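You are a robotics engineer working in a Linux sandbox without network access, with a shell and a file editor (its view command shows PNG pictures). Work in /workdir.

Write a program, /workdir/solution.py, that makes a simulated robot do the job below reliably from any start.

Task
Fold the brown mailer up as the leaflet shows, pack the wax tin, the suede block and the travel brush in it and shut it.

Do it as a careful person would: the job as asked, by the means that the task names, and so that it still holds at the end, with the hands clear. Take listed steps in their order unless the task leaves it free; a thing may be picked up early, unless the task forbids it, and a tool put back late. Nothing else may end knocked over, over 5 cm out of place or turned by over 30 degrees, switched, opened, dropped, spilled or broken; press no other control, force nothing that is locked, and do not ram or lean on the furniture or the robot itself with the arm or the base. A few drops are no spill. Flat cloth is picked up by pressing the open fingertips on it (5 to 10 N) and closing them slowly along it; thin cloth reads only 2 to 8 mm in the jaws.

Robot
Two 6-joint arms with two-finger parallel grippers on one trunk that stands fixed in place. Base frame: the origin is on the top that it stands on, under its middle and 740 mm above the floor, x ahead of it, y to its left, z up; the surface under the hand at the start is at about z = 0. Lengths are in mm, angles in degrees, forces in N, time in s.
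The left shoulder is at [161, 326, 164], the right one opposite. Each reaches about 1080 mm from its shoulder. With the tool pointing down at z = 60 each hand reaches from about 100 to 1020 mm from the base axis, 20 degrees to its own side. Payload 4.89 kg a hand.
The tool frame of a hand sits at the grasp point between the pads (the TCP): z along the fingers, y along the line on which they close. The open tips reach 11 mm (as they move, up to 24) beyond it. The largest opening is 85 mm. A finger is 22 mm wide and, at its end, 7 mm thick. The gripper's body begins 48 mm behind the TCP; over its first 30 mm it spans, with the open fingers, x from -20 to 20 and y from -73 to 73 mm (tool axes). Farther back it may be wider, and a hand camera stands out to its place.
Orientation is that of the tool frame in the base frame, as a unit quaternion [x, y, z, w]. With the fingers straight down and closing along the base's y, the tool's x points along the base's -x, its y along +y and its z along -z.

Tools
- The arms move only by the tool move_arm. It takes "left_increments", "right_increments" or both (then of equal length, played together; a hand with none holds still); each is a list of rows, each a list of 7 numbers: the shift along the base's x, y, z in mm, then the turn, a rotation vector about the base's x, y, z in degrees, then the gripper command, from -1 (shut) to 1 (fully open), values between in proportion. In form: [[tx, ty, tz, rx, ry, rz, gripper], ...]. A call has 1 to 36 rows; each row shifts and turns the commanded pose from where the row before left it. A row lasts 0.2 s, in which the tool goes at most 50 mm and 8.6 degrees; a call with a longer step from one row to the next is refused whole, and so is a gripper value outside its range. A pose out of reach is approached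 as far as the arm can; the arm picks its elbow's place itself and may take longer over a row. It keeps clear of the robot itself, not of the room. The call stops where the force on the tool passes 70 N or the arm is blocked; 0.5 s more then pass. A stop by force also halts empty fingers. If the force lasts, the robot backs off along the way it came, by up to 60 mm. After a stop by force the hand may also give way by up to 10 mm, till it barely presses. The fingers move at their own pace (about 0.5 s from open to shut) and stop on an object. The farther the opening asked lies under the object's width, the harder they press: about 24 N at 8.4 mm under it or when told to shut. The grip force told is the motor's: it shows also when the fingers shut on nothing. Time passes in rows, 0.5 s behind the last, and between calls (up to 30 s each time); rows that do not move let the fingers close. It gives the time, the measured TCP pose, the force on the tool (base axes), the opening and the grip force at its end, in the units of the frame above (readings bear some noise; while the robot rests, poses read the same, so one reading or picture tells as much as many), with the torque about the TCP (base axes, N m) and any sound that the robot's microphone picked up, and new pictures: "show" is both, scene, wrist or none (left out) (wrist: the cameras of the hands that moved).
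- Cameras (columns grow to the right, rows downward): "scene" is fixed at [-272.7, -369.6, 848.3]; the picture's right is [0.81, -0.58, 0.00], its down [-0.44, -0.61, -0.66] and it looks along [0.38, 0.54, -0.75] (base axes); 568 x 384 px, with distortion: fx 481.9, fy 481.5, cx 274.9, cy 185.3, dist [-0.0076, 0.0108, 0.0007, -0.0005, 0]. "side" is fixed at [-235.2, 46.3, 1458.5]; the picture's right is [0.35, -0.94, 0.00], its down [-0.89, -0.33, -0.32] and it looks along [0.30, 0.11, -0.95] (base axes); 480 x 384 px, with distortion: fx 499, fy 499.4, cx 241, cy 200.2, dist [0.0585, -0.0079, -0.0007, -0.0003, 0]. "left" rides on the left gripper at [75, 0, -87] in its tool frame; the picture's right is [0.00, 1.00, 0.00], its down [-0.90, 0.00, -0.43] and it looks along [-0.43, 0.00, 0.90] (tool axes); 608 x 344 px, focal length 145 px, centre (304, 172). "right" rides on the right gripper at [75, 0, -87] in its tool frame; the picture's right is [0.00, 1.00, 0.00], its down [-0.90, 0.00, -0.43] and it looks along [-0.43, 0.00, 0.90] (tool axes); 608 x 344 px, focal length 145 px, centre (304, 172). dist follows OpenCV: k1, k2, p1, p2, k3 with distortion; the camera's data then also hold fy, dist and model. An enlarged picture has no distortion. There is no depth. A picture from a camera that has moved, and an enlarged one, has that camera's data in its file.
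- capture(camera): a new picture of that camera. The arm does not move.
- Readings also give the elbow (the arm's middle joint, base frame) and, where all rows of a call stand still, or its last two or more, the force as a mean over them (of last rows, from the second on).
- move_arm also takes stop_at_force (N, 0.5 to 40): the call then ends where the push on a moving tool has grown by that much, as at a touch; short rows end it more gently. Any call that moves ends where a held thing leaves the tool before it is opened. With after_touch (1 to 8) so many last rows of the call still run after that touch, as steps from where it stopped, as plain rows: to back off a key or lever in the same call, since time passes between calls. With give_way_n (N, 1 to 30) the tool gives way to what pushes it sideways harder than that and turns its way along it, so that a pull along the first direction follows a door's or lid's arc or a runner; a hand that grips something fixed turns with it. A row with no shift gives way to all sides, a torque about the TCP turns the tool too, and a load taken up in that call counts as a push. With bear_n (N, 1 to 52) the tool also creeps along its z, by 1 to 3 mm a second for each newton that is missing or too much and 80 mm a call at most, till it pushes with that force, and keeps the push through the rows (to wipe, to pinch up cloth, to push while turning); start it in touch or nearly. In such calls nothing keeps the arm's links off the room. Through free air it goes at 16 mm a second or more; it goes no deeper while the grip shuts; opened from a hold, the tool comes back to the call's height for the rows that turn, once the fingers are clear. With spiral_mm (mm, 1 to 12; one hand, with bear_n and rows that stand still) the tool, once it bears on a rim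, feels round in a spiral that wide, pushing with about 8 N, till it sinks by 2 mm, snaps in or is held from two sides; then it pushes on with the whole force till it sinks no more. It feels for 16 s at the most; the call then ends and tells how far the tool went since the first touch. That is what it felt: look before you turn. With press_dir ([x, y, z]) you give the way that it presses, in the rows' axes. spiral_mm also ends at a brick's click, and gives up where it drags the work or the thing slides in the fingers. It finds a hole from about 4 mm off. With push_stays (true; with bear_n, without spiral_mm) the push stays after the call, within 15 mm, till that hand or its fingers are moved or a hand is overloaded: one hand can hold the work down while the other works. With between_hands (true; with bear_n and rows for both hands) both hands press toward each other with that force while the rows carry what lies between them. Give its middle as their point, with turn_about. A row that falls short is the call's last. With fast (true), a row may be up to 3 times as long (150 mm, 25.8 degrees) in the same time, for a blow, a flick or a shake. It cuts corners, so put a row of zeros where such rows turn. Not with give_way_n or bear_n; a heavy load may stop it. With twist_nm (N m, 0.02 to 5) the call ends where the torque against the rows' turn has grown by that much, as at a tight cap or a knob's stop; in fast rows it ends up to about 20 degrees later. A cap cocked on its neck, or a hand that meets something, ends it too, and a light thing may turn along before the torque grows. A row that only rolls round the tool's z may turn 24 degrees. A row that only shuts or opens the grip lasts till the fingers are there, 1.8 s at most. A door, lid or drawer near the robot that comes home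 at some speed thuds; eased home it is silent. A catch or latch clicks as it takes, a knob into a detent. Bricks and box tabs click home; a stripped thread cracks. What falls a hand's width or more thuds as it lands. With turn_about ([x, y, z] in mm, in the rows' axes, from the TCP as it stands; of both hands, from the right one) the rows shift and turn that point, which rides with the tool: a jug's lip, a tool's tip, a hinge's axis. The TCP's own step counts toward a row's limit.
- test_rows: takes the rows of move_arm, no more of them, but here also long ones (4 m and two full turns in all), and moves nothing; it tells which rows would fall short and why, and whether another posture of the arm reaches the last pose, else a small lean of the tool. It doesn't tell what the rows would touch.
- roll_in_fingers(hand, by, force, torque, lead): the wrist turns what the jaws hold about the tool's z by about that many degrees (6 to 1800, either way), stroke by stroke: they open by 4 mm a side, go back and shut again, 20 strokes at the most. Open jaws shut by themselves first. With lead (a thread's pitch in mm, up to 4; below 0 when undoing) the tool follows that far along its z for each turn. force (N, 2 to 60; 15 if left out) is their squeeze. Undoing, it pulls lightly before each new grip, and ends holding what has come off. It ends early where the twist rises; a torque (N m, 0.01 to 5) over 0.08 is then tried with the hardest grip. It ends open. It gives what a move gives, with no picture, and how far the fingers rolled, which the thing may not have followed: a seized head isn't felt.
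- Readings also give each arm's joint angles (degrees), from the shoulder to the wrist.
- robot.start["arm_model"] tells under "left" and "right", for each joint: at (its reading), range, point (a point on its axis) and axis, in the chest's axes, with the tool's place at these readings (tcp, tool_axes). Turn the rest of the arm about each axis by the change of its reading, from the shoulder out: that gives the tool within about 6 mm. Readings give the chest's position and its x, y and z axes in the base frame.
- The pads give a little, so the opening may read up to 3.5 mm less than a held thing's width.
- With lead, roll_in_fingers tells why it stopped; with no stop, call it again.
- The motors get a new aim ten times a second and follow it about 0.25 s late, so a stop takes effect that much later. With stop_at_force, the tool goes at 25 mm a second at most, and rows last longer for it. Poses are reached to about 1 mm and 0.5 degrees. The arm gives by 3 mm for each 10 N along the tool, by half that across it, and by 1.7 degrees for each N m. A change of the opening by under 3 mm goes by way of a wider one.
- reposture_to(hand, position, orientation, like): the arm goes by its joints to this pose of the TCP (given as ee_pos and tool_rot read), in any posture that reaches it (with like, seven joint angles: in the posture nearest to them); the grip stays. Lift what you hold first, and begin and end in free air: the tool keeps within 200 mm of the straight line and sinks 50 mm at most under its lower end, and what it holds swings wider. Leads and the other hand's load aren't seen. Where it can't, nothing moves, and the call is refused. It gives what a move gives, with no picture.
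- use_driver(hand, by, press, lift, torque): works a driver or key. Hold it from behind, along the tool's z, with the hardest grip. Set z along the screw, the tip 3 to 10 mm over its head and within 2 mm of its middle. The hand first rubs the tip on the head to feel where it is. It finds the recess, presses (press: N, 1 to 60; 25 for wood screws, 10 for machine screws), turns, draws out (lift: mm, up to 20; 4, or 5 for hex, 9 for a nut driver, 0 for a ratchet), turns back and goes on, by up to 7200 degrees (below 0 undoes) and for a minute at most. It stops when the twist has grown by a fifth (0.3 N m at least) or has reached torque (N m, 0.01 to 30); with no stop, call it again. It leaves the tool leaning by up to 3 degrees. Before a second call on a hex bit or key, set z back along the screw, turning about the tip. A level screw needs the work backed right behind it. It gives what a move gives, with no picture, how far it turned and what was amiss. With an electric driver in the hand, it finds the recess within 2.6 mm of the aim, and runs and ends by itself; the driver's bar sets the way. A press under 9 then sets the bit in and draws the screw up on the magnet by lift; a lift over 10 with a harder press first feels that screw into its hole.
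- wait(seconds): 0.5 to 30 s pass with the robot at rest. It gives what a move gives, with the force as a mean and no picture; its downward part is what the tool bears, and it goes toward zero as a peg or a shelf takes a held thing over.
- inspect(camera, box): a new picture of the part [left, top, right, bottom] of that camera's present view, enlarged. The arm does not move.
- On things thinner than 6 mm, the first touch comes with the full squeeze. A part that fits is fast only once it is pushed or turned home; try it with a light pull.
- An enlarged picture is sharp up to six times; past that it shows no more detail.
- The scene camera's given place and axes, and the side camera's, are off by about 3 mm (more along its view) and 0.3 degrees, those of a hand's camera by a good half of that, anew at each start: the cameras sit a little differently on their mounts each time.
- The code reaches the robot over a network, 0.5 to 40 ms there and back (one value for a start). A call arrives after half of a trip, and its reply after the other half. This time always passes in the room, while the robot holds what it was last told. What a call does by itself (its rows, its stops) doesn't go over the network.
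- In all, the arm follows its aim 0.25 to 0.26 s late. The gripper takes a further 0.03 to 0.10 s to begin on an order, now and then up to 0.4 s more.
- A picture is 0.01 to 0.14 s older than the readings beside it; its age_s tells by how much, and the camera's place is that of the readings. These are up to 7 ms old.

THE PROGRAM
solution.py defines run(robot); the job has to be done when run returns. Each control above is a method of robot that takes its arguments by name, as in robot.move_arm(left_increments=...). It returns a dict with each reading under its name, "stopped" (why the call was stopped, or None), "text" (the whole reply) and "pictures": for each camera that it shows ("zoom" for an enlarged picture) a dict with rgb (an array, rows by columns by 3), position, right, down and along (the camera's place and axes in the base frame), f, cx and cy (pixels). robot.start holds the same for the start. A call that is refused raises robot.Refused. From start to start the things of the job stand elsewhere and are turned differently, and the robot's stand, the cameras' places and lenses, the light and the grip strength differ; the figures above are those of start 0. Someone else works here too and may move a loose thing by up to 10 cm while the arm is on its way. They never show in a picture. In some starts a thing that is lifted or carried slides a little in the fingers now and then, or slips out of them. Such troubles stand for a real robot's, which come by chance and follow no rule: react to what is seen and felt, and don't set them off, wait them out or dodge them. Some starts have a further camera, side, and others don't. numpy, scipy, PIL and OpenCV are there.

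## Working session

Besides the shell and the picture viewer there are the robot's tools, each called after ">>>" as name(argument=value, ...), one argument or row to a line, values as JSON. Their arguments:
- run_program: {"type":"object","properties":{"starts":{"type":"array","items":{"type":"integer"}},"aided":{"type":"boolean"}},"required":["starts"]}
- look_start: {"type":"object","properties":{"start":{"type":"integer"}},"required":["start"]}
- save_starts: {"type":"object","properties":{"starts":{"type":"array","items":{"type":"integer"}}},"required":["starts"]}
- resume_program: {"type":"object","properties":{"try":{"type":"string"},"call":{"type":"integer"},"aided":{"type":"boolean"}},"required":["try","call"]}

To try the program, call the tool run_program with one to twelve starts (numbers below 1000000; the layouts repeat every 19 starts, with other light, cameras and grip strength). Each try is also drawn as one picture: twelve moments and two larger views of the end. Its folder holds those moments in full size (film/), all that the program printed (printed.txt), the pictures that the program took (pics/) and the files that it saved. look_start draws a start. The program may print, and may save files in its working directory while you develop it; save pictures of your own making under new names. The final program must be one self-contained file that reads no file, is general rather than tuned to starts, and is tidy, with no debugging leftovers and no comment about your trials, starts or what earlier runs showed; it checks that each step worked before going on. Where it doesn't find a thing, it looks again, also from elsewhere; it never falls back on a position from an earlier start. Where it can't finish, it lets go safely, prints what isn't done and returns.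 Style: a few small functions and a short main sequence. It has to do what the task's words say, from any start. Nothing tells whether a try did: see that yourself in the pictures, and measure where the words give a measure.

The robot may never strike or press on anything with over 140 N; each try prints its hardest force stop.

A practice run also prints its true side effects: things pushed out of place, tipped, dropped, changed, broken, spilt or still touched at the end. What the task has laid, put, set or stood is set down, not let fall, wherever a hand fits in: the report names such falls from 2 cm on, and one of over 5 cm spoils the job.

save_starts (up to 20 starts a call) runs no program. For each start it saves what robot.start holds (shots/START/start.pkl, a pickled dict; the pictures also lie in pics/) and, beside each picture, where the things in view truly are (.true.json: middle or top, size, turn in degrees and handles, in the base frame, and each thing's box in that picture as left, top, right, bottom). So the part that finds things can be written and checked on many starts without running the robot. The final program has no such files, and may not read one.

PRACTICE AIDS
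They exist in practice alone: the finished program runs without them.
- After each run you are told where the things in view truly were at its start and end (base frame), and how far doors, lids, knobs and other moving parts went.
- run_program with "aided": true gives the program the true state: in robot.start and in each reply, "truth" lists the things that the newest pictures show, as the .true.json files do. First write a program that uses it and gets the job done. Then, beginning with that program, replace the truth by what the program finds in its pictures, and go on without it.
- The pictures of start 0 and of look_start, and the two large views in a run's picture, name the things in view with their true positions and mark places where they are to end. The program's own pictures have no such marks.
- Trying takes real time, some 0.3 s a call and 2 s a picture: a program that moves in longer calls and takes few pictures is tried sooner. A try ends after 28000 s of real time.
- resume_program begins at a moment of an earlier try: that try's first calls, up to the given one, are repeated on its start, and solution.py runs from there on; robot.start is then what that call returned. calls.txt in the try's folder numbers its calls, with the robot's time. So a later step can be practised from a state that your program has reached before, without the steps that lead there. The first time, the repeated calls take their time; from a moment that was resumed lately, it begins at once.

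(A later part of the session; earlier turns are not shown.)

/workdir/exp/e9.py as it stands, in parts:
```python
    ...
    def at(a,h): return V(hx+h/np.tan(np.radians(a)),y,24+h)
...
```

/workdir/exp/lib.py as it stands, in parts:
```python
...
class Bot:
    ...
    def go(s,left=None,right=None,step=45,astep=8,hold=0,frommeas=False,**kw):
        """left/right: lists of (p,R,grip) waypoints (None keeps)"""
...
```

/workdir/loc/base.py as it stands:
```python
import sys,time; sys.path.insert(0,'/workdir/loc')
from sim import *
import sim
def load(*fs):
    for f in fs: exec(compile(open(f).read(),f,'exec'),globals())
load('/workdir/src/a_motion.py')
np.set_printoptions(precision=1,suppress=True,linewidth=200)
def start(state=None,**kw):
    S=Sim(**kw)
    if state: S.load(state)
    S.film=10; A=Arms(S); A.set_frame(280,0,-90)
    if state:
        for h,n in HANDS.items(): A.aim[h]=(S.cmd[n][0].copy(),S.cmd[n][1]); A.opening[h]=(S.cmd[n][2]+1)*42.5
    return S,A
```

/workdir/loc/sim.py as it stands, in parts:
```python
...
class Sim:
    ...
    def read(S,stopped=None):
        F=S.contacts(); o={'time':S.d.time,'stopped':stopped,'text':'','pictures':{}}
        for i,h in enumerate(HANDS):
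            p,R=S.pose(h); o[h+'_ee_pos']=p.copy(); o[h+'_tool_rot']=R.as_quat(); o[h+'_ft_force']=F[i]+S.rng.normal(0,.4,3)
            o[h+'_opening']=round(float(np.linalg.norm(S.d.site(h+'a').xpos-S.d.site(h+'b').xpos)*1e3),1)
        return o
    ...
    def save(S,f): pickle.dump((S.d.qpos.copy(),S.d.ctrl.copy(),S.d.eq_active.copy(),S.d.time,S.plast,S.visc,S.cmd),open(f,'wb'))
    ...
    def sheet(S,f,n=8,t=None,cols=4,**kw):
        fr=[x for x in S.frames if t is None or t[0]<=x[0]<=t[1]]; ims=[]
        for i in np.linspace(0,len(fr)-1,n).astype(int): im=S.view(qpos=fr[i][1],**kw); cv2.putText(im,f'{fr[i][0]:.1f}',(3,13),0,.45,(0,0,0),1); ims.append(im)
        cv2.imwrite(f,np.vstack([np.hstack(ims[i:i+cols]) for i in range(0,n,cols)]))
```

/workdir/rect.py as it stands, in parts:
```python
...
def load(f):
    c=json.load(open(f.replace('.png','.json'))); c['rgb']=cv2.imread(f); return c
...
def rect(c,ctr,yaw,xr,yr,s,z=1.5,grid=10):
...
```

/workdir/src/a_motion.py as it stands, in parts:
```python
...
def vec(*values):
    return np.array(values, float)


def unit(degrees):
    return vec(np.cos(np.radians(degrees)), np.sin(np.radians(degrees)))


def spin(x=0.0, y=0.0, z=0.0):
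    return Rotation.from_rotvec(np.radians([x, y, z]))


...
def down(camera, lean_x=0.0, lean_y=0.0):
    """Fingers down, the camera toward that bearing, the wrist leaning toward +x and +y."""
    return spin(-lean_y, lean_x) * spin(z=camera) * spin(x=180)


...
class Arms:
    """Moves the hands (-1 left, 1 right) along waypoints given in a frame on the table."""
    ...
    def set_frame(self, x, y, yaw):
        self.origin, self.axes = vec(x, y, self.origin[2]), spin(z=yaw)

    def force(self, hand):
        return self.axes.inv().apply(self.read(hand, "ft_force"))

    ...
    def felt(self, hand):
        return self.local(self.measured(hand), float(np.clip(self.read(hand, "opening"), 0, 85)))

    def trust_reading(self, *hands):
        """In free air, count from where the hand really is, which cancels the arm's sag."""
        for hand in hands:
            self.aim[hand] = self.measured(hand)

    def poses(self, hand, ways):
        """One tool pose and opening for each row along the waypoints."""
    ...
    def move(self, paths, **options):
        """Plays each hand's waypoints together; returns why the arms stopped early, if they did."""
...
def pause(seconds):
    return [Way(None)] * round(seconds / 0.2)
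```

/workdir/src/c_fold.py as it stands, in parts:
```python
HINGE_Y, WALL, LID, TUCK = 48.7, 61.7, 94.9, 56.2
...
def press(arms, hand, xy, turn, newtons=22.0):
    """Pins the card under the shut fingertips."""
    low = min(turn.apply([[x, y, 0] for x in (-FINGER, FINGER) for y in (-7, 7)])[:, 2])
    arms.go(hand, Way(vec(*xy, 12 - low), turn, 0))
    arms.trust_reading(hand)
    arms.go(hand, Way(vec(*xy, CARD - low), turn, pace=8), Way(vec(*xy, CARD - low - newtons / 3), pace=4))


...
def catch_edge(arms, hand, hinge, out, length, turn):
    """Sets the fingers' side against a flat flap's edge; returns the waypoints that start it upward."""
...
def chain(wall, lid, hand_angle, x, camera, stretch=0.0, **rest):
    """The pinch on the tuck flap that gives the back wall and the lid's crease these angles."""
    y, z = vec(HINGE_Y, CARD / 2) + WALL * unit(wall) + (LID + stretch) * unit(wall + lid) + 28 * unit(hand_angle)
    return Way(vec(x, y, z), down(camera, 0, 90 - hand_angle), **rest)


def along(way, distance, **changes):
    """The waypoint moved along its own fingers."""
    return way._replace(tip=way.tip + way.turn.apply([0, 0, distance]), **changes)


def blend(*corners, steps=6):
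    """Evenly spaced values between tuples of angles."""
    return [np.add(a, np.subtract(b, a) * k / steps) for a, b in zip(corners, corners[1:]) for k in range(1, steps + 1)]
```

View /workdir/loc/v.png

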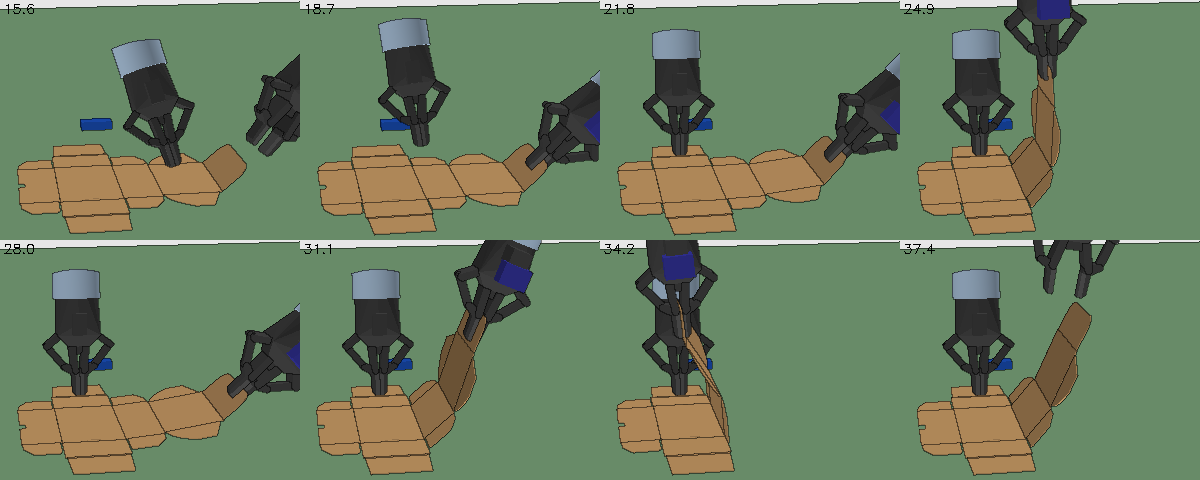

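```bash
cd /workdir/loc; cat > o3.py <<'E'
from o2 import *
def lift(S,A):
    c=lambda *a,**k:[chain(*q[:3],25,0,pace=30) for q in blend(*a,**k)]
    A.go(1,*c((0,0,42),(25,25,65),(100,20,125),steps=3)); S.say('A')
    A.go(1,*c((100,20,125),(45,22,95),steps=3),Way(None,opening=40)); S.say('B')
    A.go(1,along(A.at(1),-45,opening=40)); S.say('free')
def wall(S,A):
    H=vec(25,HINGE_Y)
    P=lambda a,r,lean,**k:Way(vec(25,HINGE_Y,0)+r*vec(0,*unit(a))+9*vec(0,*unit(a-90)),down(0,0,lean),0,**k)
    A.go(1,Way(vec(25,230,150),down(0,0,55),0),Way(vec(25,150,50)),P(40,48,55,pace=20),*[P(a,48,l,pace=12) for a,l in blend((40,55),(100,30),(172,0),steps=5)]); S.say('172')
    A.go(1,*[P(a,48,l,pace=25) for a,l in blend((172,0),(75,35),steps=4)],Way(vec(25,130,120))); S.say('rel')
if __name__=='__main__':
    S,A=start('s1.pk'); lift(S,A); wall(S,A); S.save('s2.pk')
    S.sheet('v.png',az=-10,el=15,at=(0,70,100),span=480,n=12)
E
python3 o3.py
```

```text
A t=25.2 [277.5 -1.5 0.0 -90.3 0] back=86 lid=41 wL=-10 | R.pad>tuck:35 L.pad>iL:13 L.box>wL:1
B t=27.1 [277.7 -1.5 0.0 -90.2 0] back=40 lid=19 tuck=30 | R.pad>tuck:27 L.box>wL:1 L.pad>iL:13
free t=27.8 [277.7 -1.5 0.0 -90.2 0] back=38 lid=18 tuck=30 | L.pad>iL:11
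172 t=34.3 [274.6 -1.4 -0.0 -91.2 0] back=162 lid=16 tuck=27 beR=-39 beL=-39 wL=-18 | L.pad>iL:12 R.finger>back:2 L.box>wL:1 R.pad>back:8
rel t=37.0 [274.1 -1.4 -0.0 -91.4 0] back=106 lid=30 tuck=30 beR=-17 beL=-17 wL=-10 | R.pad>back:5 L.pad>iL:11 R.finger>back:1
```

View /workdir/loc/v.png

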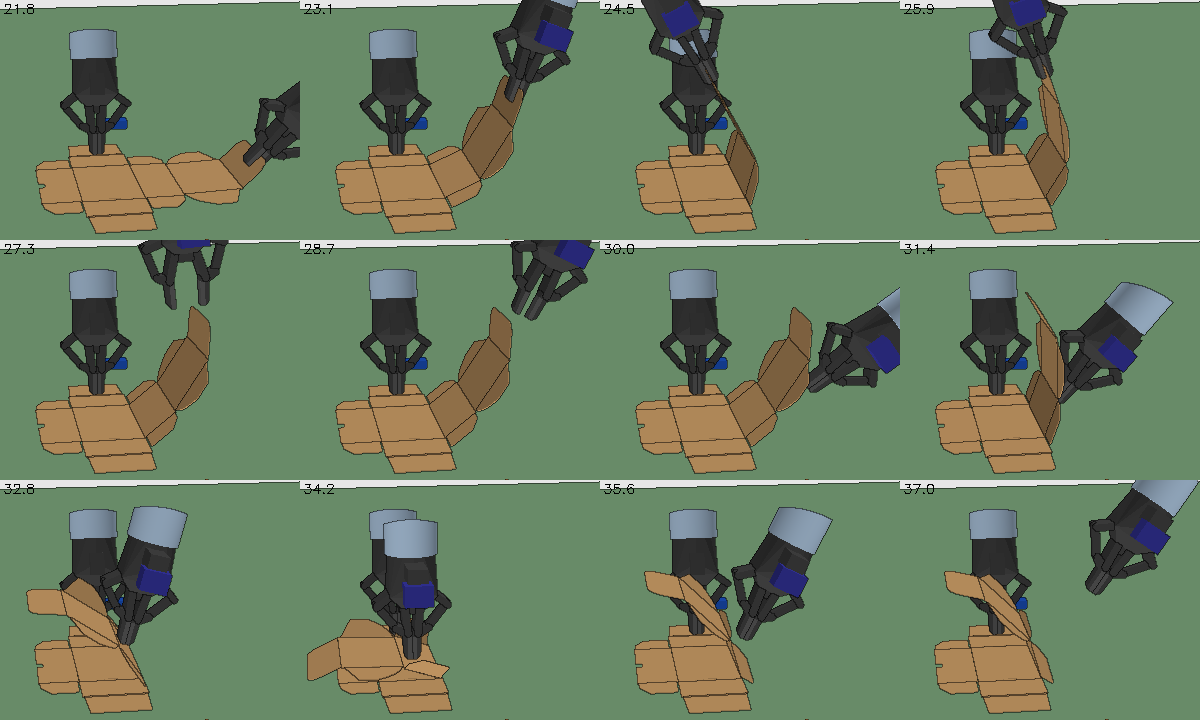

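```bash
cd /workdir/loc; cat > o4.py <<'E'
from o2 import *
def zf(S,A,e=0,v=True):
    say=S.say if v else lambda *a:0
    A.go(-1,Way(vec(-150,0,40)),Way(vec(-55,-30,40),down(-90,-30,-15)))
    press(A,-1,(-55,-30),down(-90,-30,-15),33); say('press')
    c=lambda *a,**k:[chain(*q[:3],25,0,q[3]+e,pace=25) for q in blend(*a,**k)]
    A.go(1,*c((0,0,42,0),(25,0,50,2),(60,0,65,3),(100,0,95,4),steps=3)); say('A'); print(A.force(1),end=' ')
    A.go(1,*c((100,0,95,4),(60,0,55,3),(25,0,40,2.5),steps=3)); S.say('B');print(A.force(1),end=' ')
    A.go(1,*c((25,0,40,2.5),(60,-55,45,0),steps=4)); say('C')
    A.go(1,*c((60,-55,45,0),(110,-75,60,0),(174,-80,95,0),steps=5)); S.say('D');print(A.force(1),end=' ')
    A.go(1,*c((174,-80,95,0),(90,-38,75,0))); say('E')
    A.go(1,Way(None,opening=40),along(A.at(1),-45,opening=40)); S.say('free')
if __name__=='__main__':
  for e in(0,-2.5,2.5):
    S,A=start('s1.pk'); zf(S,A,e,e==0)
    if e==0: S.save('s2.pk'); S.sheet('v.png',az=-10,el=15,at=(0,70,100),span=480,n=8,t=(27,99))
E
python3 o4.py
```

```text
press t=27.0 [278.5 -1.5 0.0 -90.0 0] tuck=42 | R.pad>tuck:14 L.pad>iL:11 L.pad>floor:32
A t=30.5 [278.3 -0.6 -0.0 -90.1 0] back=89 lid=18 tuck=-11 | L.pad>floor:37 R.pad>tuck:20
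[ 0.6 -1.2  4.2] B t=33.4 [278.5 -0.2 0.0 -90.0 0] back=27 lid=-4 tuck=17 | L.pad>floor:35 R.pad>tuck:21
[-0.6 -1.9  0.1] C t=34.7 [278.5 -0.2 0.0 -90.0 0] back=60 lid=-57 tuck=41 | L.pad>floor:32 R.pad>tuck:10
D t=38.2 [278.2 -0.7 -0.1 -90.1 0] back=144 lid=-42 tuck=-6 wL=-26 | L.pad>floor:38 R.pad>tuck:36 R.finger>tuck:19 L.box>wL:1 R.pad>lid:5
[0.1 0.4 1.6] E t=40.5 [278.4 -0.7 0.9 -90.0 1] back=76 lid=-18 tuck=15 wL=-10 | L.pad>floor:33 R.follower>tuck:1 R.pad>tuck:31 R.pad>lid:5 L.box>wL:1
free t=41.4 [278.4 -0.7 0.0 -90.0 0] back=79 lid=-44 tuck=19 wL=-10 | L.pad>floor:32 R.pad>tuck:10
[-0.3  3.7 -2.9] B t=33.4 [278.6 -0.6 0.0 -89.9 0] back=28 lid=-5 tuck=17 | R.pad>tuck:27 L.pad>iL:11 L.pad>floor:37
[-0.6 -0.5  0.7] D t=38.2 [278.1 -1.4 -0.4 -90.2 0] back=147 lid=-46 tuck=-5 wL=-23 | L.pad>floor:38 R.pad>tuck:31 R.follower>tuck:1 R.pad>lid:4 L.box>wL:3
[1.1 0.6 0.8] free t=41.2 [278.4 -1.4 0.0 -90.0 0] back=79 lid=-44 tuck=19 wL=-9 | L.pad>floor:36 R.follower>tuck:0 R.pad>tuck:38 L.box>wL:3
[ 0.4  3.5 -2.6] B t=33.4 [279.1 -0.9 0.1 -89.9 0] back=29 lid=-8 tuck=17 | R.pad>tuck:24 L.pad>iL:11 L.pad>floor:44
[-1.5 -6.7  0.2] D t=38.2 [279.4 -2.1 -0.1 -90.0 0] back=139 lid=-34 tuck=-9 wL=-23 | L.pad>floor:37 R.pad>tuck:36 R.follower>tuck:1 R.pad>lid:16 L.box>wL:1
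[1.2 0.7 3.3] free t=41.4 [279.4 -2.2 0.0 -90.0 0] back=71 lid=-29 tuck=18 wL=-9 | L.pad>floor:33 R.pad>tuck:34 L.box>wL:1 R.follower>tuck:1 R.pad>lid:2
```

View /workdir/loc/v.png

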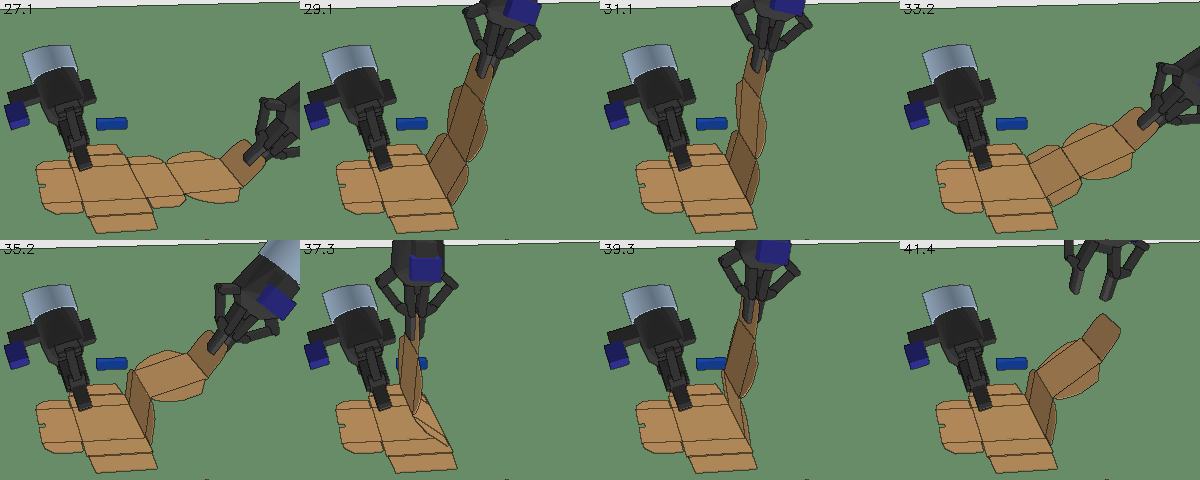

